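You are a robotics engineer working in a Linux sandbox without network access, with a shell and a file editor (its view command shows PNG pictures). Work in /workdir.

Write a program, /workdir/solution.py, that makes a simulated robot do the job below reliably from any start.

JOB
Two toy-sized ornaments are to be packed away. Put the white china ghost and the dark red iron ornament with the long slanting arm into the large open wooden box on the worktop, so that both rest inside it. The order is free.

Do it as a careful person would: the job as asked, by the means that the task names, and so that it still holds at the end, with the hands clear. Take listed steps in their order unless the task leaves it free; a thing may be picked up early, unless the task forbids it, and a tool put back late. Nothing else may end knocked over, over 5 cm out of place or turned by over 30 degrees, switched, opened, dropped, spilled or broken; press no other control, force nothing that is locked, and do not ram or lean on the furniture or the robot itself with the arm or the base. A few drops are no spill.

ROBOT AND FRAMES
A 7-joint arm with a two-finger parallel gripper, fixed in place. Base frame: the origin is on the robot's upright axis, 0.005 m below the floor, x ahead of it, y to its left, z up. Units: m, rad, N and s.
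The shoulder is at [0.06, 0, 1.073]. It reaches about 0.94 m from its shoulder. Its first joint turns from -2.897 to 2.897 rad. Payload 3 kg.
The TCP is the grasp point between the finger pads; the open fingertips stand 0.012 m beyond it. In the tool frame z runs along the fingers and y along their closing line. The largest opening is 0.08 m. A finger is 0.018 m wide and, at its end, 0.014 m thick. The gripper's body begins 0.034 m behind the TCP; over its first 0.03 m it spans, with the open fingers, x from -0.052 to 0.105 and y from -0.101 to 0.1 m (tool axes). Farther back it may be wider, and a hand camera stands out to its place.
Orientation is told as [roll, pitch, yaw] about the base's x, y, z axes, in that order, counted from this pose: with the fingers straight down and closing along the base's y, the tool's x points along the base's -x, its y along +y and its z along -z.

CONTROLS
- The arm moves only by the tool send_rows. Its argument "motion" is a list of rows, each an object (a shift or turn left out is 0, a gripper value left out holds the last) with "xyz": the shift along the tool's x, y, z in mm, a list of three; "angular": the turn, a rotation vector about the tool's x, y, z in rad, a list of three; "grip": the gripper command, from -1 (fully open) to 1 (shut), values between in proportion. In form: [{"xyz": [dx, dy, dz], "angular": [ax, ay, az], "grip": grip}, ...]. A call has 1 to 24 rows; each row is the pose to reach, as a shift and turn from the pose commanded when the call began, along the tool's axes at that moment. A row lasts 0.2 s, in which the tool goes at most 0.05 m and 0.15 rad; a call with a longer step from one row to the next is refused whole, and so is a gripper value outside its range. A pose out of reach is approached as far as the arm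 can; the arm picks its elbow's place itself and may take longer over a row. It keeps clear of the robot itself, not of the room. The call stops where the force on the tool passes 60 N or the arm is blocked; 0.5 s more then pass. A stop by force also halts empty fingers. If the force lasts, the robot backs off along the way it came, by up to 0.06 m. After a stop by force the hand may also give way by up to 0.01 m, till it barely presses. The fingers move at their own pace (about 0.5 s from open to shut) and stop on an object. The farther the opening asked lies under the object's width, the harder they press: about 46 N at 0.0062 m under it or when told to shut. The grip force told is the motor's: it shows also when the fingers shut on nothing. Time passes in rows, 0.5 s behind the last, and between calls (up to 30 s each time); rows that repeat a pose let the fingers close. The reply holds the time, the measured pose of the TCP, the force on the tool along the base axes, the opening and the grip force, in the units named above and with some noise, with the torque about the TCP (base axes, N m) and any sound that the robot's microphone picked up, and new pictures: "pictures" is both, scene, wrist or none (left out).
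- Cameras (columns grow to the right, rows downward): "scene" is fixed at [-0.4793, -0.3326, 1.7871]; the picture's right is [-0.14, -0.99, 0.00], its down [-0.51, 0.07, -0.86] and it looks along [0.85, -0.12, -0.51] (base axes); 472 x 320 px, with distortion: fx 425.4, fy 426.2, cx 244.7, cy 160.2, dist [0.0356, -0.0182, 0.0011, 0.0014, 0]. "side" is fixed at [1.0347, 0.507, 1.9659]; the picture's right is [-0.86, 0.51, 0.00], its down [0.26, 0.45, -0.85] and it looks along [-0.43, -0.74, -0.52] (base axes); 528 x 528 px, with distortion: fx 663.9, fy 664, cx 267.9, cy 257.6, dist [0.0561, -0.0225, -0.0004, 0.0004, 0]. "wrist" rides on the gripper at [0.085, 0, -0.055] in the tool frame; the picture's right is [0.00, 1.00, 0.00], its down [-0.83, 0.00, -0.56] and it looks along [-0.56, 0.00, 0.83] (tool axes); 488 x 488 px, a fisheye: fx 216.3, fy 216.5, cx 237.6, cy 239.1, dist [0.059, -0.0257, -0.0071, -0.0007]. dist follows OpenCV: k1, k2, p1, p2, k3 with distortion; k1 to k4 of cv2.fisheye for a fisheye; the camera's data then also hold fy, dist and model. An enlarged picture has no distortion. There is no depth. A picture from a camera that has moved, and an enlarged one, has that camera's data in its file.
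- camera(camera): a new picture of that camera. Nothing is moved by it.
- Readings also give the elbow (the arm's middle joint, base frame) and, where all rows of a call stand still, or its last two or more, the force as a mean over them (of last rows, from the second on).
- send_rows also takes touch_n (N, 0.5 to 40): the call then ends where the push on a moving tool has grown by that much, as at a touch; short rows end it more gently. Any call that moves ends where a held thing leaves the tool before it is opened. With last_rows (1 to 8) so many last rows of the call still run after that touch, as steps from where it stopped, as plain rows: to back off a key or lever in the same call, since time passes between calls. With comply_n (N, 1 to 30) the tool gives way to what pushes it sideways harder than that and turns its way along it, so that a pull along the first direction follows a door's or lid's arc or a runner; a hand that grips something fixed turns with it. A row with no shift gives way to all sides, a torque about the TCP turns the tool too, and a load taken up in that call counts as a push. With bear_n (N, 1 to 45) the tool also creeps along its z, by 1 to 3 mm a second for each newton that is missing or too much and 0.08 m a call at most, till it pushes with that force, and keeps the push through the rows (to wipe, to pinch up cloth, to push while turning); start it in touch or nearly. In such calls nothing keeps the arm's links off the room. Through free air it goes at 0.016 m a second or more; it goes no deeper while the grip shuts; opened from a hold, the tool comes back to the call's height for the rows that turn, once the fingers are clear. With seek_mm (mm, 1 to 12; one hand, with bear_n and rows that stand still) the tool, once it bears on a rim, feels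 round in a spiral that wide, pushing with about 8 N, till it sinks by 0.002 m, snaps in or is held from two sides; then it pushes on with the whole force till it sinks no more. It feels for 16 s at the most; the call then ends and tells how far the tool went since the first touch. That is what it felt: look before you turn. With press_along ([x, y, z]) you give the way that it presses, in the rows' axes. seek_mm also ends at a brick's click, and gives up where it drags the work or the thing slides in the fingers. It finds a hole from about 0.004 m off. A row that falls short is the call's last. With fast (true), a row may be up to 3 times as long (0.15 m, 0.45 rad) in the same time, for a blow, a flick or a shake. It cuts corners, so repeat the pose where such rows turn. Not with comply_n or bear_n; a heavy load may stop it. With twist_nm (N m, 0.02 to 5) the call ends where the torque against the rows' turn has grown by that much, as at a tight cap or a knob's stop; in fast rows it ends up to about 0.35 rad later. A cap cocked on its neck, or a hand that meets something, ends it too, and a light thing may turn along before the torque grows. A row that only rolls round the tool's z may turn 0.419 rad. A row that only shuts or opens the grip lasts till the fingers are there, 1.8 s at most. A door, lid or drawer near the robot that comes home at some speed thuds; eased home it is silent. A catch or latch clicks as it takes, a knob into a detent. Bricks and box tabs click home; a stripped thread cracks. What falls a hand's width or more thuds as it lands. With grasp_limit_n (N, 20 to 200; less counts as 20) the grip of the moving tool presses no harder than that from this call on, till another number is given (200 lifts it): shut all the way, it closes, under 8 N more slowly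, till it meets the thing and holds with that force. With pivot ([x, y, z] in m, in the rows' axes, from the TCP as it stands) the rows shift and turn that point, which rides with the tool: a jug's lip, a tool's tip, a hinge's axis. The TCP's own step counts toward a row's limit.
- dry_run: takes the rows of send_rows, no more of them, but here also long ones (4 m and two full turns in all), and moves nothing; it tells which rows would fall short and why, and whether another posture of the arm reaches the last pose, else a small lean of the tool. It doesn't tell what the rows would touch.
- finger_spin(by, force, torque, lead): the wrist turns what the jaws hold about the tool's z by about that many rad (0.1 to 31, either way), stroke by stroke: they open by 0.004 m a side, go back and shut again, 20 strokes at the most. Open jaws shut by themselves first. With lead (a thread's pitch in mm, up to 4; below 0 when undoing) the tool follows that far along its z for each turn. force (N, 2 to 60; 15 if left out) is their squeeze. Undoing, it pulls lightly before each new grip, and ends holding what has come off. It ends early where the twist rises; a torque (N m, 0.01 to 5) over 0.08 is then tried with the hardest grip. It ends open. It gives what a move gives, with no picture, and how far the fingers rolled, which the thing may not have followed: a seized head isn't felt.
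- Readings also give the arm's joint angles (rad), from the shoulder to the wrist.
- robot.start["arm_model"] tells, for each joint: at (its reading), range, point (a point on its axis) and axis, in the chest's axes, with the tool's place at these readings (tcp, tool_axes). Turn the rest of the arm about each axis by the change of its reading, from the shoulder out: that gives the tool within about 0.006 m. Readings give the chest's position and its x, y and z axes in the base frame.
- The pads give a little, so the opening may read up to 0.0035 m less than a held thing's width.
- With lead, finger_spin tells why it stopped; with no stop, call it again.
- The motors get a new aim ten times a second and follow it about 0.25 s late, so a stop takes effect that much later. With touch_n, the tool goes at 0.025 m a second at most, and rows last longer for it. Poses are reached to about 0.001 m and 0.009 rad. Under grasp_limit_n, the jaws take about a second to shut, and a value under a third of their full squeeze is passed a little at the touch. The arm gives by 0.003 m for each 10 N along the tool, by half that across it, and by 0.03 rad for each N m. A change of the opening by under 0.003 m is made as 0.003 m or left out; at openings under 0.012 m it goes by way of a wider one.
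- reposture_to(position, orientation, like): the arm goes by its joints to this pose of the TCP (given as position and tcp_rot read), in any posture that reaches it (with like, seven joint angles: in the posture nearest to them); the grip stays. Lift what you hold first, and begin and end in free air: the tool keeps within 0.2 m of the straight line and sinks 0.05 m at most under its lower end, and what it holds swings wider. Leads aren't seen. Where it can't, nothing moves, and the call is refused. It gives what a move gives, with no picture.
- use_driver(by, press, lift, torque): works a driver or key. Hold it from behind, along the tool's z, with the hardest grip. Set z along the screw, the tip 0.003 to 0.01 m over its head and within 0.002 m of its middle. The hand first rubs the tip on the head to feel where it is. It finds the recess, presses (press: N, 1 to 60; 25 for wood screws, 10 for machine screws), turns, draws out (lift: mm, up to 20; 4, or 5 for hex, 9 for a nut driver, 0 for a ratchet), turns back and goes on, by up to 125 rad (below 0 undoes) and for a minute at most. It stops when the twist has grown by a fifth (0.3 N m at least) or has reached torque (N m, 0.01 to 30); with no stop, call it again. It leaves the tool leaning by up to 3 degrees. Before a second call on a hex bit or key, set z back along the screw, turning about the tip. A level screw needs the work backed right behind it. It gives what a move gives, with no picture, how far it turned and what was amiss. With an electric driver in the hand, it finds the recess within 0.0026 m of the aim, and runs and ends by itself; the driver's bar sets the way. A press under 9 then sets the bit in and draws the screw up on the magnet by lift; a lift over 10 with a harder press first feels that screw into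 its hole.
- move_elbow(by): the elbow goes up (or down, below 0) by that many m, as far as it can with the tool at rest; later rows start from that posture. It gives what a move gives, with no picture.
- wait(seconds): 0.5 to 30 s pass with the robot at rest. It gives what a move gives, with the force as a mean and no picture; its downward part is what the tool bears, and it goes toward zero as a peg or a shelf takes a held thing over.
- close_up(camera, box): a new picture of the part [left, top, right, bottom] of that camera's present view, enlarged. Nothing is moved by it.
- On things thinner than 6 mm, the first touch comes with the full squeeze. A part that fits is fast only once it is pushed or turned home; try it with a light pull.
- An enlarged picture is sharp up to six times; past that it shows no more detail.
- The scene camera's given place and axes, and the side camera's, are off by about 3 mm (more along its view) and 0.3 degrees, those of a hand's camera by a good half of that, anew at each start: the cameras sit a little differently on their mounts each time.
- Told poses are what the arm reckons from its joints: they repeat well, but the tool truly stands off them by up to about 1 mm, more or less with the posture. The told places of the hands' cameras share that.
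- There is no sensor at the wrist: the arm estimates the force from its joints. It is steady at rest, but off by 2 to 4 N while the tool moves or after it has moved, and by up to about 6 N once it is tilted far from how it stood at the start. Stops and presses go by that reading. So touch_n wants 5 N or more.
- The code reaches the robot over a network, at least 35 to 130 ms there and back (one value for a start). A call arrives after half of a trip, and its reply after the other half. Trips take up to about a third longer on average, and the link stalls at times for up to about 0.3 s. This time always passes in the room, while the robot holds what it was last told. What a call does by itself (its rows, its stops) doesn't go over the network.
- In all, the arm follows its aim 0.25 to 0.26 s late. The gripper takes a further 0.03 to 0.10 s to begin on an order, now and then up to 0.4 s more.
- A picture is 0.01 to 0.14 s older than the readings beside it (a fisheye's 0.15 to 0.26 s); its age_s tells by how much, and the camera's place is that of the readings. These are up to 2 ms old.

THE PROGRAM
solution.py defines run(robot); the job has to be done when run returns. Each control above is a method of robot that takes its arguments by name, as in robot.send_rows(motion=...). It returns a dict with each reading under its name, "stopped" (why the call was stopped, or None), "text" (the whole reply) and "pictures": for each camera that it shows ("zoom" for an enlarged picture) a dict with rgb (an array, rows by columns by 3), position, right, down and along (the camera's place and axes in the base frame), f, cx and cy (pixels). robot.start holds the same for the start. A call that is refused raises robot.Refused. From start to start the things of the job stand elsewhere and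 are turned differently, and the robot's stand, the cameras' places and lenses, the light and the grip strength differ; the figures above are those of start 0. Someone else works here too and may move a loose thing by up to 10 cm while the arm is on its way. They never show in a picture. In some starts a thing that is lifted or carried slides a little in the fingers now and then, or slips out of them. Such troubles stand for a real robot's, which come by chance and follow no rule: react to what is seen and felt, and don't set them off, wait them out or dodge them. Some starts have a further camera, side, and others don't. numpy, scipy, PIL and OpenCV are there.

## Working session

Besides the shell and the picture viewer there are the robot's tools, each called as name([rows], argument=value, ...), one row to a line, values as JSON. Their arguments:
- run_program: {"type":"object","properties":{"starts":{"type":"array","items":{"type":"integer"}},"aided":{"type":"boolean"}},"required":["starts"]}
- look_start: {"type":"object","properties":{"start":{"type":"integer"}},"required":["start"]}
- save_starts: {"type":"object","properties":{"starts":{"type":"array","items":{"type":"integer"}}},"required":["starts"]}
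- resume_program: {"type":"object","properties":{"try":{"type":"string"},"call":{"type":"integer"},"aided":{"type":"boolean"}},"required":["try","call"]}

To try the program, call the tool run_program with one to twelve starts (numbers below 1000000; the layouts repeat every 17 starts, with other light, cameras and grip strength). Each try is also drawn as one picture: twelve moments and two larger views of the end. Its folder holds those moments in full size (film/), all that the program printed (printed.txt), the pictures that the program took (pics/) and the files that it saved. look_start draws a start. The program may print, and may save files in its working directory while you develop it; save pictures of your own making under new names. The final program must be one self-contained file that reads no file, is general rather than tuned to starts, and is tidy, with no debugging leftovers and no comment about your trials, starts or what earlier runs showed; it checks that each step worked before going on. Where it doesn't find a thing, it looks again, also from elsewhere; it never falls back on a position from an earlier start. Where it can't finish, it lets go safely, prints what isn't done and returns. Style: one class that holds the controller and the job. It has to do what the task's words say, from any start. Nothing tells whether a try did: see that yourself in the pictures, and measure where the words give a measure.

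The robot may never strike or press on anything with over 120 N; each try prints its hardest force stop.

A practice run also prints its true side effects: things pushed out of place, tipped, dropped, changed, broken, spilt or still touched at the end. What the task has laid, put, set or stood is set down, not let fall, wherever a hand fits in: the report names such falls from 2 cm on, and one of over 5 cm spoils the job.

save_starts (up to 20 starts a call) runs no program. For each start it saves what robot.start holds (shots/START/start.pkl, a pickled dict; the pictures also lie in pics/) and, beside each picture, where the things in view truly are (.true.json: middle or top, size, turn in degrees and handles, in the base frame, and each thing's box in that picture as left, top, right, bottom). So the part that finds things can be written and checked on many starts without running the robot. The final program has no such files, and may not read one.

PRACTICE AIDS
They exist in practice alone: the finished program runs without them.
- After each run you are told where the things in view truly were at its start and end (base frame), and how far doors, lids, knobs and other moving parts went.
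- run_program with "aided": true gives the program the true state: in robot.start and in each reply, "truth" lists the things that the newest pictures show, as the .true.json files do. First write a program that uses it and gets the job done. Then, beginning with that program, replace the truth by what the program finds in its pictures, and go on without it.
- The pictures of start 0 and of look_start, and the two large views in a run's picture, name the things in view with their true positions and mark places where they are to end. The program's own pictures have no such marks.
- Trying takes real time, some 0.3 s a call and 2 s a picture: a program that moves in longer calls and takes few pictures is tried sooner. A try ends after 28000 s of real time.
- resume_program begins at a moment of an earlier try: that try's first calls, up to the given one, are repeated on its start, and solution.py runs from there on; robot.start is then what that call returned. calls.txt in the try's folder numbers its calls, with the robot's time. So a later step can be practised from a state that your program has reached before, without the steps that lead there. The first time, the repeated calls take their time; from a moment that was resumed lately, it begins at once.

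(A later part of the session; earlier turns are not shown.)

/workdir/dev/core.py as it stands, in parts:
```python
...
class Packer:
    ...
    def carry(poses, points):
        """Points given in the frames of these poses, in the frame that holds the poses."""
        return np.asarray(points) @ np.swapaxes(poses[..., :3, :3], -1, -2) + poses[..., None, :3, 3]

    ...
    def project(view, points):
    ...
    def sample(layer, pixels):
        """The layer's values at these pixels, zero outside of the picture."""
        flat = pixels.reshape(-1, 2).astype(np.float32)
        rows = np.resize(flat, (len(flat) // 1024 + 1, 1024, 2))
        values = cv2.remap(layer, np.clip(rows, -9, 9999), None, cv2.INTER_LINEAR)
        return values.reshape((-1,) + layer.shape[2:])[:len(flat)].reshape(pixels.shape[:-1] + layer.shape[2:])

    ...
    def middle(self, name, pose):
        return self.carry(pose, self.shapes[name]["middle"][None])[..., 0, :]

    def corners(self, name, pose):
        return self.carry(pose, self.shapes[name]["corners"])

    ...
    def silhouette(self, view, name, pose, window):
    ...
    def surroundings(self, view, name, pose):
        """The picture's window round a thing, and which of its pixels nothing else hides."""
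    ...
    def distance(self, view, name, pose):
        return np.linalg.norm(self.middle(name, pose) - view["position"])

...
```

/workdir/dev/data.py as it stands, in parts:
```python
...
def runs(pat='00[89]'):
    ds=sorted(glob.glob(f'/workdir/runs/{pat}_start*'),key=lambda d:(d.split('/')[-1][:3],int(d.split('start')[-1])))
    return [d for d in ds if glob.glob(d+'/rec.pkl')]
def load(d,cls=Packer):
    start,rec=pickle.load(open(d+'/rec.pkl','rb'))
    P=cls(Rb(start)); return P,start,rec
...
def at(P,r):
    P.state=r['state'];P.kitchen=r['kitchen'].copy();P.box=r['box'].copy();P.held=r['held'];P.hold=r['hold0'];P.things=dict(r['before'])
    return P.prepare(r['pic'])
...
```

View /workdir/viz/a.png

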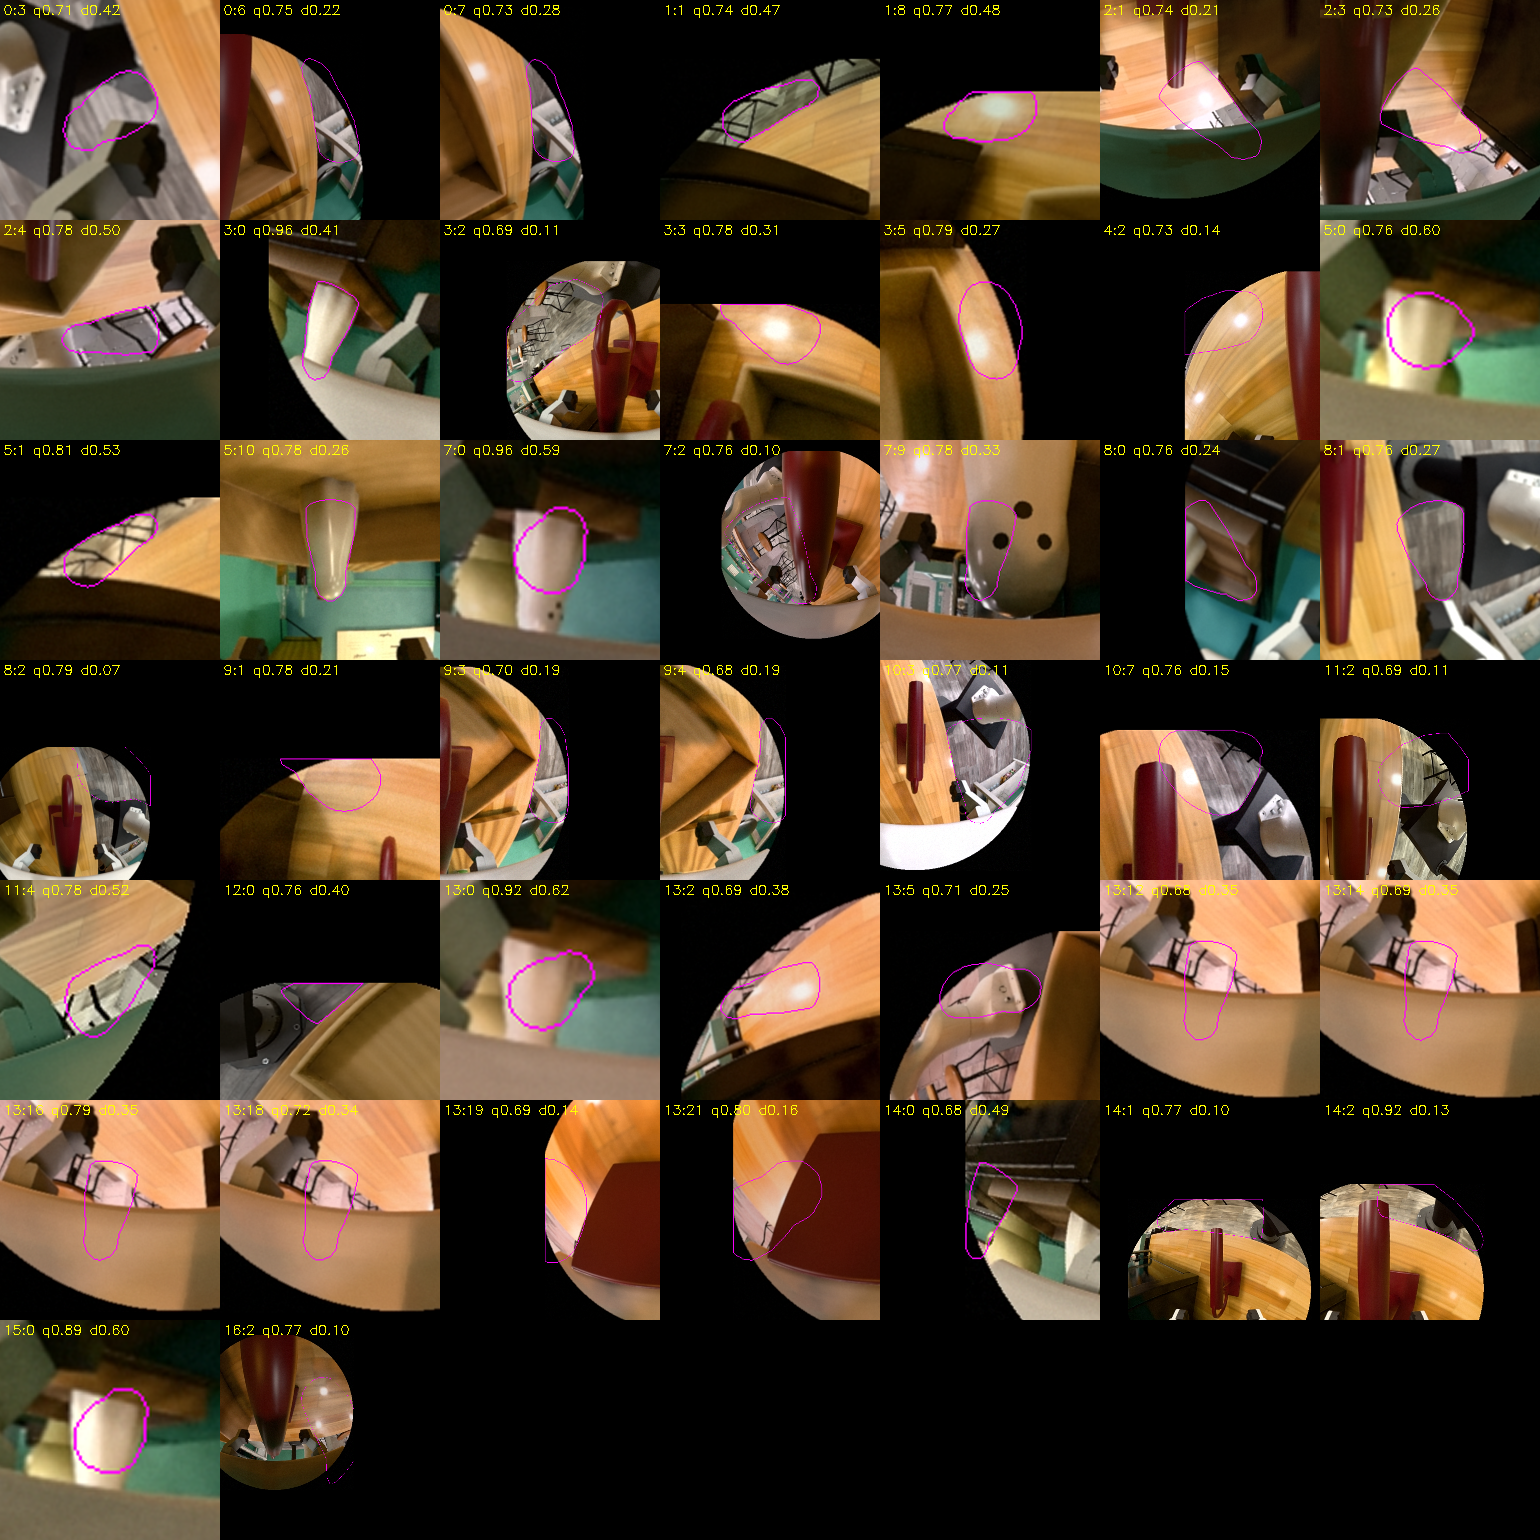

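```bash
cd /workdir/dev; export OMP_NUM_THREADS=1 OPENBLAS_NUM_THREADS=1; cat > t13.py <<'EOF'
from data import *
def feats(P,v,name,p):
    w,clear=P.surroundings(v,name,p); m=P.silhouette(v,name,p,w)
    dy,dx=np.gradient(cv2.GaussianBlur(m.astype(np.float32),(0,0),0.8)); g=np.hypot(dx,dy)+1e-9
    out=[]
    for e in v['edges']:
        e=e[w]; out.append(((e[...,0]*(dx*dx-dy*dy)+e[...,1]*2*dx*dy)/g)[clear].sum()/g[clear].sum())
    c=P.corners(name,p); us=(P.sample(v['usable'].astype(np.float32),P.project(v,c))>0.99).mean()
    k=P.carry(np.linalg.inv(P.kitchen),[P.middle(name,p)])[0]
    return out+[us,k[0],P.distance(v,name,p),(v[name][w][clear&(m>0)]>0).mean()]
for name in ('ghost','iron'):
    out=pickle.load(open(f'o_{name}.pkl','rb')); cur=None; G=[];B=[]
    for o in out:
        good=o[2] and 0<=o[4]<15 and abs(o[6]-o[7])<5
        if o[9] is None or o[3]<0.5: continue
        d=[x for x in runs('*') if x.endswith(o[0])][0]
        if d!=cur: P,start,rec=load(d); cur=d
        v=at(P,rec[o[1]]); f=[o[3]]+feats(P,v,name,o[9])
        (G if good else B).append(f)
        if not good and f[3]>0.8 and f[4]>-0.15: print(o[0],o[1],np.round(f,2),round(o[4]))
    print(name,'good\n',np.percentile(G,[0,2,10,50,100],axis=0),'\nbad\n',np.percentile(B,[0,50,90,98,100],axis=0))
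EOF
python3 t13.py
```

```text
s/008_start1 0 [0.63 0.06 0.11 1.   0.07 0.56 0.37] 123
s/008_start1 6 [ 0.53  0.15  0.21  1.   -0.04  0.5   0.84] 337
s/008_start2 3 [0.73 0.27 0.4  0.83 0.11 0.26 0.86] 408
s/008_start3 2 [ 0.69  0.25  0.41  0.9  -0.15  0.11  0.9 ] 424
s/008_start4 3 [ 0.6   0.17  0.27  0.88 -0.08  0.14  0.88] 585
s/008_start4 4 [ 0.59  0.11  0.2   1.   -0.14  0.3   0.99] 613
s/008_start5 10 [0.78 0.36 0.55 1.   0.14 0.26 0.76] 45
s/009_start6 1 [ 0.62  0.05  0.09  0.89 -0.01  0.22  0.91] 419
s/009_start7 9 [ 0.78  0.28  0.41  0.92 -0.    0.33  0.98] 226
s/009_start8 0 [0.76 0.2  0.42 0.95 0.07 0.24 0.38] 96
s/009_start9 0 [ 0.61  0.04  0.09  0.92 -0.09  0.4   0.99] 706
/009_start10 6 [ 0.58  0.01  0.05  0.86 -0.15  0.14  0.95] 522
/009_start12 3 [ 0.68  0.16  0.26  0.87 -0.13  0.12  0.78] 660
/009_start13 3 [ 0.63  0.09  0.14  0.89 -0.06  0.28  0.93] 391
/009_start13 7 [ 0.64 -0.   -0.02  0.97 -0.05  0.21  0.85] 347
/009_start13 11 [ 0.6   0.08  0.09  0.85 -0.13  0.44  0.87] 433
/009_start15 0 [0.89 0.17 0.2  0.9  0.15 0.6  0.95] 52
ghost good
 [[ 0.806  0.286  0.308  0.475 -0.024  0.095  0.656]
 [ 0.841  0.356  0.494  0.867  0.002  0.098  0.756]
 [ 0.891  0.433  0.651  0.887  0.077  0.108  0.836]
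 [ 0.939  0.534  0.783  1.     0.13   0.192  0.959]
 [ 0.96   0.618  0.909  1.     0.335  0.467  0.995]] 
bad
 [[ 0.513 -0.12  -0.207  0.108 -0.208  0.074  0.363]
 [ 0.692  0.154  0.214  0.637 -0.123  0.298  0.905]
 [ 0.793  0.342  0.518  0.92   0.108  0.532  0.972]
 [ 0.942  0.392  0.612  0.998  0.155  0.604  0.988]
 [ 0.96   0.587  0.761  1.     0.17   0.625  0.994]]
s/008_start0 2 [0.9  0.29 0.5  0.87 0.16 0.09 0.97] 49
s/008_start2 0 [0.97 0.64 0.76 1.   0.23 0.49 0.94] 2
s/008_start5 0 [0.69 0.24 0.36 1.   0.17 0.57 0.82] 31
/009_start13 5 [0.52 0.19 0.29 0.89 0.12 0.61 0.87] 67
/009_start13 10 [0.93 0.46 0.76 0.92 0.04 0.1  0.97] 40
iron good
 [[ 0.656  0.261  0.418  0.621 -0.122  0.099  0.575]
 [ 0.865  0.444  0.6    0.622 -0.106  0.1    0.774]
 [ 0.916  0.509  0.682  0.755 -0.056  0.121  0.863]
 [ 0.952  0.575  0.786  1.     0.089  0.208  0.949]
 [ 0.983  0.664  0.961  1.     0.318  0.64   0.998]] 
bad
 [[0.516 0.123 0.223 0.716 0.043 0.08  0.769]
 [0.832 0.237 0.364 0.872 0.161 0.253 0.885]
 [0.936 0.496 0.759 1.    0.226 0.576 0.966]
 [0.965 0.61  0.763 1.    0.231 0.606 0.967]
 [0.972 0.638 0.764 1.    0.233 0.614 0.967]]
```

```bash
cd /workdir; wc -l dev/*.py; cat dev/core.py | sed -n 1,420p
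```

```text
    17 dev/an1.py
    30 dev/armviz.py
  1149 dev/core.py
  1050 dev/core_v1.py
    38 dev/data.py
    68 dev/debug_tail.py
    40 dev/fitobj.py
    28 dev/fitroom.py
    15 dev/kin.py
    28 dev/lib.py
    56 dev/mock.py
    11 dev/room0.py
    39 dev/scan.py
    27 dev/show.py
    17 dev/t1.py
    19 dev/t10.py
    19 dev/t11.py
    13 dev/t12.py
    21 dev/t13.py
    18 dev/t2.py
    13 dev/t3.py
    12 dev/t4.py
    10 dev/t5.py
    20 dev/t6.py
    14 dev/t7.py
    37 dev/t8.py
    59 dev/t9.py
    11 dev/z1.py
  2879 total
"""Pack the china ghost and the iron ornament into the open wooden box.

Shape models of the furniture, the box and the two ornaments are fitted to the
pictures. Grasps, set-downs and the ways between them are then chosen with a
sphere model of the arm, and every step is checked by sight or by feel.
"""
import itertools

import cv2
import numpy as np
from scipy.ndimage import gaussian_filter
from scipy.spatial import ConvexHull
from scipy.spatial.transform import Rotation


class Packer:
    """Perception, planning, arm control and the job. Poses are 4x4 matrices in the base frame."""

    # Blocks are (x0, x1, y0, y1, z0, z1). The kitchen's frame lies on the worktop at the
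    # microwave's front left corner, with x towards the wall; its pose is found in the pictures.
    WORKTOP_HEIGHT = 0.91  # a standard kitchen's; only seeds the search
    WORKTOP = (-0.155, 0.47, -0.565, 1.7, -0.04, 0.0)
    MICROWAVE = (0.0, 0.38, -0.515, 0.0, 0.0, 0.3)
    SHELF = (0.175, 0.47, -0.16, 1.7, 0.505, 0.545)
    TRAY = (0.025, 0.185, -0.22, -0.02, 0.3, 0.33)
    TRAY_WALL = 0.006
    KEEP_OUT = (
        (-1.5, 0.47, -1.5, 2.0, -1.0, 0.0),        # all under the worktop's level
        (0.47, 1.0, -1.5, 2.0, -1.0, 2.0),         # wall
        (0.175, 0.47, -0.16, 1.7, 0.545, 1.5),     # what stands on the shelf
        (0.15, 0.47, -1.5, -0.16, 0.52, 1.5),      # wine rack
        (0.07, 0.2, 0.12, 0.36, 0.56, 1.5),        # hanging plant
        (0.23, 0.47, -0.08, -0.04, 0.42, 0.505),   # shelf brackets
        (0.35, 0.47, -0.08, -0.04, 0.31, 0.42),
        (0.23, 0.47, 0.78, 0.83, 0.42, 0.505),
        (0.35, 0.47, 0.78, 0.83, 0.31, 0.42),
        (-0.05, 0.0, -0.4, -0.35, 0.04, 0.27),     # microwave's handle
        (0.13, 0.265, -0.415, -0.28, 0.3, 0.445),  # skull
        (-0.155, 0.47, 0.85, 1.7, 0.0, 0.03),      # cutting board
    )
    STAND = (
        (-0.03, 0.15, -0.09, 0.09, 0.0, 1.13),     # the arm's foot and shoulder
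        (-0.195, -0.135, 0.138, 0.198, 0.0, 1.5),  # mast
        (-0.2, -0.08, 0.1, 0.29, 1.5, 1.6),        # mast head
    )
    BOX = (-0.21, 0.21, -0.15, 0.15, 0.0, 0.09)
    BOX_WALL = 0.01

    # Spheres (x, y, z, radius) round the upper arm, the elbow, the forearm and the wrist, by link.
    LINKS = {
        2: [(0.0, 0.0, -0.08, 0.065), (0.02, 0.02, -0.03, 0.065)],
        3: [(0.0, -0.055, 0.0, 0.062), (0.0, 0.055, 0.0, 0.062), (-0.05, 0.0, 0.04, 0.06)],
        4: [(0.0, 0.0, -0.29, 0.06), (0.0, 0.01, -0.23, 0.06), (0.0, 0.05, -0.18, 0.045),
            (0.0, 0.075, -0.125, 0.042), (0.0, 0.08, -0.065, 0.045), (0.0, 0.075, 0.0, 0.057),
            (0.0, 0.005, 0.0, 0.06)],
    }
    FINGERS_DOWN = np.diag([-1.0, 1.0, -1.0])
    CAMERA = np.array([0.085, 0.0, -0.055])
    SIGHT_LINE = np.array([-0.44, 0.0, 0.898])  # from the hand's camera, passing clear of the fingers
    MAX_OPENING = 0.08
    EMPTY = 0.005
    ROW_TIME = 0.2

    STANDOFF, BITE, LIFT, HOVER = 0.09, 0.003, 0.045, 0.11
    ROOMY, TOO_TIGHT, UNFIT = 0.035, 0.004, 100.0
    GOOD_EDGES, ENOUGH_IN_SIGHT, FAIR_MATCH, SURE_MATCH = 0.25, 0.6, 0.6, 0.8
    NEAR, FAR = 0.3, 0.65  # within these distances the hand's camera tells a thing's height, and its kind
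    SHADES = (60, 30, 20)  # histogram bins of redness, blueness and lightness
    MAX_STEPS = 24

    def __init__(self, robot):
        self.robot = robot
        self.state = robot.start
        self.random = np.random.default_rng(0)
        self.build_arm(robot.start["arm_model"], robot.start["chest position"])
        self.shapes = {"iron": self.iron_shape(), "ghost": self.ghost_shape()}
        for shape in self.shapes.values():
            shape["corners"] = np.concatenate(shape["parts"])
            shape["rests"] = self.resting_poses(shape)
        self.kitchen = self.box = None
        self.things = dict.fromkeys(self.shapes)  # each thing's last known pose
        self.sightings = {}                       # for the things whose pose is certain, the view that showed it
        self.setbacks = dict.fromkeys(self.shapes, 0)
        self.held = self.hold = self.origin = self.origin_joints = None
        self.looked = []

    # ------------------------------------------------------------------ geometry

    @staticmethod
    def pose(position=(0.0, 0.0, 0.0), turn=np.eye(3)):
        position, turn = np.asarray(position, float), np.asarray(turn, float)
        poses = np.zeros(np.broadcast_shapes(position.shape[:-1], turn.shape[:-2]) + (4, 4))
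        poses[..., :3, :3], poses[..., :3, 3], poses[..., 3, 3] = turn, position, 1.0
        return poses

    @staticmethod
    def turn(vectors):
        vectors = np.asarray(vectors, float)
        return Rotation.from_rotvec(vectors.reshape(-1, 3)).as_matrix().reshape(vectors.shape + (3,))

    @classmethod
    def level_pose(cls, values):
        """Poses from rows of (x, y, z, yaw)."""
        values = np.asarray(values, float)
        return cls.pose(values[..., :3], cls.turn(values[..., 3:] * [0, 0, 1]))

    @staticmethod
    def carry(poses, points):
        """Points given in the frames of these poses, in the frame that holds the poses."""
        return np.asarray(points) @ np.swapaxes(poses[..., :3, :3], -1, -2) + poses[..., None, :3, 3]

    @staticmethod
    def unit(vectors):
        return vectors / (np.linalg.norm(vectors, axis=-1, keepdims=True) + 1e-12)

    @staticmethod
    def grid(*axes):
        return np.stack(np.meshgrid(*axes, indexing="ij"), -1).reshape(-1, len(axes)).astype(float)

    @staticmethod
    def hollow(block, wall):
        """The floor and the four walls of an open box."""
        x0, x1, y0, y1, z0, z1 = block
        return [(x0, x1, y0, y1, z0, z0 + wall),
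                (x0, x0 + wall, y0, y1, z0, z1), (x1 - wall, x1, y0, y1, z0, z1),
                (x0, x1, y0, y0 + wall, z0, z1), (x0, x1, y1 - wall, y1, z0, z1)]

    @classmethod
    def edges(cls, block, spacing):
        """Points along the edges of a block, each followed by its edge's direction."""
        rows = []
        for a, b in itertools.combinations(cls.grid(block[0:2], block[2:4], block[4:6]), 2):
            if np.count_nonzero(a != b) == 1:
                count = max(2, round(np.linalg.norm(b - a) / spacing))
                rows += [np.r_[a + (b - a) * (i + 0.5) / count, cls.unit(b - a)] for i in range(count)]
        return np.array(rows)

    @classmethod
    def climb(cls, score, values, steps, halvings):
        """Pattern search for the values with the highest score; score takes rows of values."""
        values, steps = np.array(values, float), np.array(steps, float)
        pattern = cls.grid(*[(0, -1, 1) if step else (0,) for step in steps])
        if np.count_nonzero(steps) > 4:
            pattern = pattern[np.count_nonzero(pattern, axis=1) <= 2]
        for _ in range(8 * halvings):
            trials = values + pattern * steps
            scores = score(trials)
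            best = int(np.argmax(scores))
            values = trials[best]
            if best == 0:
                steps, halvings = steps / 2, halvings - 1
                if not halvings:
                    break
        return values, scores[best]

    @classmethod
    def hidden(cls, eye, points, solids, slack=0.008):
        """Whether the line of sight from the eye to each point passes through a solid."""
        blocked = np.zeros(np.broadcast_shapes(np.shape(eye), points.shape)[:-1], bool)
        for frame, blocks in solids:
            start = (eye - frame[:3, 3]) @ frame[:3, :3]
            ray = (points - eye) @ frame[:3, :3] + 1e-9
            reach = 1 - slack / np.linalg.norm(ray, axis=-1)
            for block in np.asarray(blocks):
                low, high = (block[0:6:2] - start) / ray, (block[1:6:2] - start) / ray
                enter, leave = np.minimum(low, high).max(-1), np.maximum(low, high).min(-1)
                blocked |= (enter < leave) & (leave > 0) & (enter < reach)
        return blocked

    def furniture(self):
        return [self.WORKTOP, self.MICROWAVE, self.SHELF] + self.hollow(self.TRAY, self.TRAY_WALL)

    def tool(self):
        turn = Rotation.from_euler("xyz", self.state["tcp_rot"]).as_matrix() @ self.FINGERS_DOWN
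        return self.pose(self.state["position"], turn)

    # ------------------------------------------------------------------ pictures

    @staticmethod
    def project(view, points):
        offset = points - view["position"]
        x, y, z = offset @ view["right"], offset @ view["down"], offset @ view["along"]
        k = view.get("dist", np.zeros(5))
        if view.get("model") == "fisheye":
            radius = np.hypot(x, y) + 1e-9
            angle = np.minimum(np.arctan2(radius, z), 1.5)
            a2 = angle * angle
            scale = angle * (1 + a2 * (k[0] + a2 * (k[1] + a2 * (k[2] + a2 * k[3])))) / radius
            x, y = x * scale, y * scale
        else:
            x, y = x / np.maximum(z, 1e-3), y / np.maximum(z, 1e-3)
            r2 = np.minimum(x * x + y * y, 2.0)
            scale = 1 + r2 * (k[0] + r2 * k[1])
            x, y = (x * scale + 2 * k[2] * x * y + k[3] * (r2 + 2 * x * x),
                    y * scale + 2 * k[3] * x * y + k[2] * (r2 + 2 * y * y))
        return np.stack([view["f"] * x + view["cx"], view.get("fy", view["f"]) * y + view["cy"]], -1)

    @staticmethod
    def sample(layer, pixels):
        """The layer's values at these pixels, zero outside of the picture."""
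        flat = pixels.reshape(-1, 2).astype(np.float32)
        rows = np.resize(flat, (len(flat) // 1024 + 1, 1024, 2))
        values = cv2.remap(layer, np.clip(rows, -9, 9999), None, cv2.INTER_LINEAR)
        return values.reshape((-1,) + layer.shape[2:])[:len(flat)].reshape(pixels.shape[:-1] + layer.shape[2:])

    def fisheye_rays(self, view):
        height, width = view["rgb"].shape[:2]
        row, column = np.mgrid[:height, :width]
        x, y = (column - view["cx"]) / view["f"], (row - view["cy"]) / view["fy"]
        radius = np.hypot(x, y) + 1e-9
        angles, k = np.linspace(0, 1.3, 200), view["dist"]
        angle = np.interp(radius, angles * np.polyval(np.r_[k[::-1], 1], angles ** 2), angles)
        local = np.stack([x * np.sin(angle) / radius, y * np.sin(angle) / radius, np.cos(angle)], -1)
        return local @ np.array([view["right"], view["down"], view["along"]]), radius

    def prepare(self, picture):
        """A picture with the mask of its usable pixels and its layers of edge and colour evidence."""
        view = dict(picture)
        colour = cv2.GaussianBlur(view["rgb"].astype(np.float32), (0, 0), 0.8)
        usable = np.ones(colour.shape[:2], bool)
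        if view.get("model") == "fisheye":
            view["rays"], radius = self.fisheye_rays(view)
            gap = self.state["width"] / 2
            hand = [(-0.03, 0.024, -0.11, 0.11, -0.1, -0.033)]
            for side in (-1, 1):
                hand += [(-0.011, 0.011, *sorted((side * (gap - 0.002), side * (gap + 0.016))), -0.015, 0.014),
                         (-0.013, 0.013, *sorted((side * gap, side * (gap + 0.029))), -0.04, -0.009)]
            usable = (radius < 1.1) & ~self.hidden(view["position"], view["position"] + view["rays"],
                                                   [(self.tool(), hand)])
        view["usable"] = usable
        red, green, blue = np.moveaxis(colour, -1, 0)
        soft = lambda value, scale: np.clip(value / scale, -1, 1)
        view["wood"] = usable * np.minimum.reduce([soft(red - 1.4 * blue, 20), soft(red - 0.95 * green, 10),
                                                   soft(red - 80, 20)])
        view["wall"] = usable * soft(green - 1.15 * red - 5, 10)
        view["dark"] = usable * soft(85 - colour.max(-1), 25)
        redness, blueness = np.log((red + 6) / (green + 6)), np.log((blue + 6) / (green + 6))
        light = np.log(colour.max(-1) + 6)
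        view["iron"] = usable * np.minimum(soft(redness - np.minimum(0.6, 0.22 - 0.8 * blueness), 0.15),
                                           soft(light - 3.1, 0.4))
        view["ghost"] = usable * np.minimum.reduce([soft(0.55 + blueness - redness, 0.15), soft(redness + 0.2, 0.08),
                                                    soft(0.35 - redness, 0.08), soft(light - 4.1, 0.4)])
        bins = 20 * (redness + 1), 10 * (blueness + 2), 5 * (light - 2)
        view["shades"] = np.ravel_multi_index([axis.astype(int) for axis in bins], self.SHADES, mode="clip")

        tone = np.log(colour + 20)
        dx, dy = cv2.Sobel(tone, cv2.CV_32F, 1, 0) / 8, cv2.Sobel(tone, cv2.CV_32F, 0, 1) / 8
        edge = np.stack([(dx * dx - dy * dy).sum(-1), (2 * dx * dy).sum(-1)], -1)
        energy = (dx * dx + dy * dy).sum(-1, keepdims=True)
        edge *= np.sqrt(energy) / (np.sqrt(energy) + 0.04) / (energy + 1e-9)
        edge *= cv2.erode(usable.astype(np.uint8), np.ones((5, 5), np.uint8))[..., None]
        view["edges"] = [cv2.GaussianBlur(edge, (0, 0), sigma) * sigma ** 0.5 for sigma in (0.7, 2.5)]
        return view

    def edge_support(self, view, poses, wire, coarse):
        """For each pose and each point of a wire model: how well the picture has that edge there."""
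        pixels = self.project(view, self.carry(poses, wire[:, :3]))
        along = self.unit(self.project(view, self.carry(poses, wire[:, :3] + 0.005 * wire[:, 3:])) - pixels)
        edge = self.sample(view["edges"][coarse], pixels)
        x, y = along[..., 0], along[..., 1]
        return edge[..., 0] * (y * y - x * x) - edge[..., 1] * 2 * x * y

    def in_sight(self, view, points, solids):
        usable = self.sample(view["usable"].astype(np.float32), self.project(view, points)) > 0.99
        return usable & ~self.hidden(view["position"], points, solids)

    def fit_wire(self, views, frame, wire, blocks, others, lift):
        """Refine a level pose by the edges in sight; gives it with its mean edge support."""
        for coarse, step in ((1, 0.012), (0, 0.003)):
            solids = others + [(frame, blocks)]
            seen = [wire[self.in_sight(view, self.carry(frame, wire[:, :3]), solids)] for view in views]

            def score(values):
                poses = frame @ self.level_pose(values)
                return sum(self.edge_support(view, poses, part, coarse).sum(-1) for view, part in zip(views, seen))

            values, total = self.climb(score, np.zeros(4), (step, step, lift * step, 2 * step), 3)
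            frame = frame @ self.level_pose(values)
        return frame, total / max(sum(map(len, seen)), len(wire) / 4)

    # ------------------------------------------------------------------ finding the kitchen and the box

    def guess_kitchen(self, views):
        """Likely poses of the kitchen, by where wood, wall and the black microwave show."""
        probes = [
            ("wood", 1.0, np.r_[self.grid(np.arange(-0.12, 0.45, 0.11), np.arange(0.05, 1.1, 0.15), 0),
                                self.grid((-0.12, -0.05), np.arange(-0.5, 0, 0.1), 0)]),
            ("wood", -0.7, self.grid((-0.21, -0.28), np.arange(-0.5, 1.1, 0.1), 0)),
            ("wall", 0.7, self.grid(0.47, np.arange(0.1, 1.1, 0.12), (0.06, 0.25))),
            ("dark", 1.0, self.grid((0.04, 0.2, 0.34), np.arange(-0.46, 0, 0.14), (0.04, 0.25))),
        ]

        def score(values):
            poses = np.linalg.inv(self.level_pose(values))
            return sum(weight * self.sample(view[layer], self.project(view, self.carry(poses, points))).mean(-1)
                       for view in views for layer, weight, points in probes)

        stands = self.grid(np.arange(-0.85, -0.2, 0.07), np.arange(-0.6, 1.1, 0.07), -self.WORKTOP_HEIGHT,
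                           np.radians(np.arange(0, 360, 8)))
        best = stands[np.argsort(-score(stands))[:4]]
        return [np.linalg.inv(self.level_pose(self.climb(score, values, (0.03, 0.03, 0, 0.06), 3)[0]))
                for values in best]

    def fit_kitchen(self, views, guesses):
        microwave = (*self.MICROWAVE[:4], 0.012, 0.297)
        wire = np.concatenate([self.edges(self.WORKTOP, 0.04), self.edges(self.SHELF, 0.06),
                               self.edges(microwave, 0.015), self.edges(self.TRAY, 0.02)])
        wire = wire[(wire[:, 1] < 1.0) & (wire[:, 2] >= 0)]
        return max((self.fit_wire(views, guess, wire, self.furniture(), [], 0.5) for guess in guesses),
                   key=lambda fit: fit[1])

    def guess_box(self, views):
        """Likely poses of the box anywhere on the worktop, by the edges of its rim."""
        rim = self.edges(self.BOX, 0.035)
        rim = rim[rim[:, 2] == self.BOX[5]]
        places = self.grid(np.arange(-0.1, 0.36, 0.015), np.arange(0.12, 1.0, 0.015), 0,
                           np.radians(np.arange(0, 180, 5)))
        poses = self.kitchen @ self.level_pose(places)
        scores = sum(self.edge_support(view, poses, rim, 1).mean(-1) for view in views)
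        guesses = []
        for _ in range(6):
            best = np.argmax(scores)
            guesses.append(poses[best])
            scores[(np.abs(places - places[best]) < (0.04, 0.04, 1, 0.2)).all(-1)] = -np.inf
        return guesses

    def fit_box(self, views, guesses):
        x0, x1, y0, y1, z0, z1 = self.BOX
        wall = self.BOX_WALL
        inner = self.edges((x0 + wall, x1 - wall, y0 + wall, y1 - wall, z0 + wall, z1), 0.015)
        wire = np.r_[self.edges(self.BOX, 0.015), inner]
        others = [(self.kitchen, self.furniture())]
        return max((self.fit_wire(views, guess, wire, self.hollow(self.BOX, wall), others, 0) for guess in guesses),
                   key=lambda fit: fit[1])

    # ------------------------------------------------------------------ the ornaments

    @classmethod
    def tube(cls, start, end, first_radius, last_radius, sides=12):
        """Corners of a tapered tube whose axis lies in the x-z plane."""
        across = np.array([0.0, 1.0, 0.0])
        other = np.cross(cls.unit(np.subtract(end, start)), across)
        angles = np.arange(sides) * 2 * np.pi / sides
        ring = np.outer(np.cos(angles), across) + np.outer(np.sin(angles), other)
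        return np.r_[start + first_radius * ring, end + last_radius * ring]

    @classmethod
    def iron_shape(cls):
        """Plate, post, slanting arm and ring.

        A handle is (middle, axis, width, cost, limit): the fingers close across the axis, and their closing
        line may have a part of at most 1 along the limit vector, so that no fingertip meets the post or plate.
        """
        tail, tip = np.array([-0.049, 0, 0.0825]), np.array([0.111, 0, 0.0935])
        arm = [(tail + (tip - tail) * t, 0.0148 - 0.005 * t) for t in np.linspace(0, 1, 9)]
        ring = [np.array([-0.055 + 0.035 * np.cos(a), 0, 0.0565 + 0.04 * np.sin(a)])
                for a in np.linspace(0, 2 * np.pi, 13)]
        parts = [cls.grid((-0.049, 0, 0.049), (-0.035, 0, 0.035), (0, 0.007)),
                 cls.tube((0, 0, 0.005), (0, 0, 0.072), 0.011, 0.011)]
        parts += [cls.tube(a, b, ra, rb) for (a, ra), (b, rb) in zip(arm[:-1:2], arm[2::2])]
        parts += [cls.tube(a, b, 0.004, 0.004, 6) for a, b in zip(ring, ring[1:])]
        spheres = np.r_[[(*point, radius) for point, radius in arm], [(*point, 0.006) for point in ring[4:11]],
                        cls.grid(0, 0, (0.02, 0.04, 0.06), 0.012),
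                        cls.grid((-0.044, 0, 0.044), (-0.03, 0, 0.03), 0.005, 0.007)]
        axis = cls.unit(tip - tail)
        handles = [((0.006, 0, 0.086), axis, 0.027, 0.0, (0, 0, 7)),
                   ((0.022, 0, 0.0874), axis, 0.026, 0.7, (0, 0, 0)),
                   ((0.036, 0, 0.0884), axis, 0.025, 3.0, (0, 0, 0)),
                   ((-0.022, 0, 0.0844), axis, 0.028, 3.0, (0, 0, 1.5)),
                   ((-0.009, 0, 0.048), (0, 0, 1), 0.04, 1.0, (0, 4, 0))]
        return dict(parts=parts, spheres=spheres, handles=handles, middle=np.array([0.005, 0, 0.05]),
                    radius=0.125, round=False)

    @classmethod
    def ghost_shape(cls):
        """A round head on a flaring skirt, with handles like the iron's."""
        profile = [(0, 0.036), (0.04, 0.033), (0.07, 0.0265), (0.088, 0.0215), (0.11, 0.0207),
                   (0.122, 0.015), (0.13, 0.004)]
        parts = [cls.tube((0, 0, a), (0, 0, b), ra, rb, 20) for (a, ra), (b, rb) in zip(profile, profile[1:])]
        hem = cls.tube((0, 0, 0.01), (0, 0, 0.02), 0.026, 0.026, 6)[:6]
        spheres = np.r_[[(0, 0, 0.033, 0.034), (0, 0, 0.06, 0.028), (0, 0, 0.085, 0.023), (0, 0, 0.109, 0.021)],
                        np.c_[hem, np.full(6, 0.01)]]
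        handles = [((0, 0, height), (0, 0, 1), width, cost, (0, 0, 0))
                   for height, width, cost in ((0.105, 0.042, 0.8), (0.098, 0.042, 0), (0.09, 0.043, 0),
                                               (0.065, 0.055, 1.0))]
        return dict(parts=parts, spheres=spheres, handles=handles, middle=np.array([0, 0, 0.05]),
                    radius=0.09, round=True)

    @classmethod
    def resting_poses(cls, shape):
        """The ways a shape can rest on a level surface, upright first, with its middle over the origin."""
        corners = shape["corners"] - shape["middle"]
        hull = ConvexHull(corners)
        downs = [np.array([0.0, 0.0, -1.0])]
        for facet, (*normal, offset) in sorted(zip(hull.simplices, hull.equations), key=lambda item: -item[1][3]):
            normal = np.array(normal)
            stable = np.linalg.lstsq(corners[facet].T, -offset * normal, rcond=None)[0].min() > -1e-6
            alike = [abs(normal[2] - down[2]) < 0.3 if shape["round"] else normal @ down > 0.95 for down in downs]
            if stable and -offset < 0.051 and not any(alike):
                downs.append(normal)
        turns = [Rotation.align_vectors([[0, 0, -1]], [down])[0].as_matrix() for down in downs]
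        return np.array([cls.pose((0, 0, (corners @ down).max()) - turn @ shape["middle"], turn)
                         for down, turn in zip(downs, turns)])

    def middle(self, name, pose):
        return self.carry(pose, self.shapes[name]["middle"][None])[..., 0, :]

    def corners(self, name, pose):
        return self.carry(pose, self.shapes[name]["corners"])

    def support_height(self, points):
        """The height of the surface under each of these points."""
        heights = np.full(len(points), self.kitchen[2, 3])
        tops = [(self.kitchen, self.MICROWAVE, self.MICROWAVE[5]),
                (self.kitchen, self.TRAY, self.TRAY[4] + self.TRAY_WALL), (self.box, self.BOX, self.BOX_WALL)]
        for frame, block, top in tops:
            x, y, _ = self.carry(np.linalg.inv(frame), points).T
            heights[(x > block[0]) & (x < block[1]) & (y > block[2]) & (y < block[3])] = frame[2, 3] + top
        return heights
```

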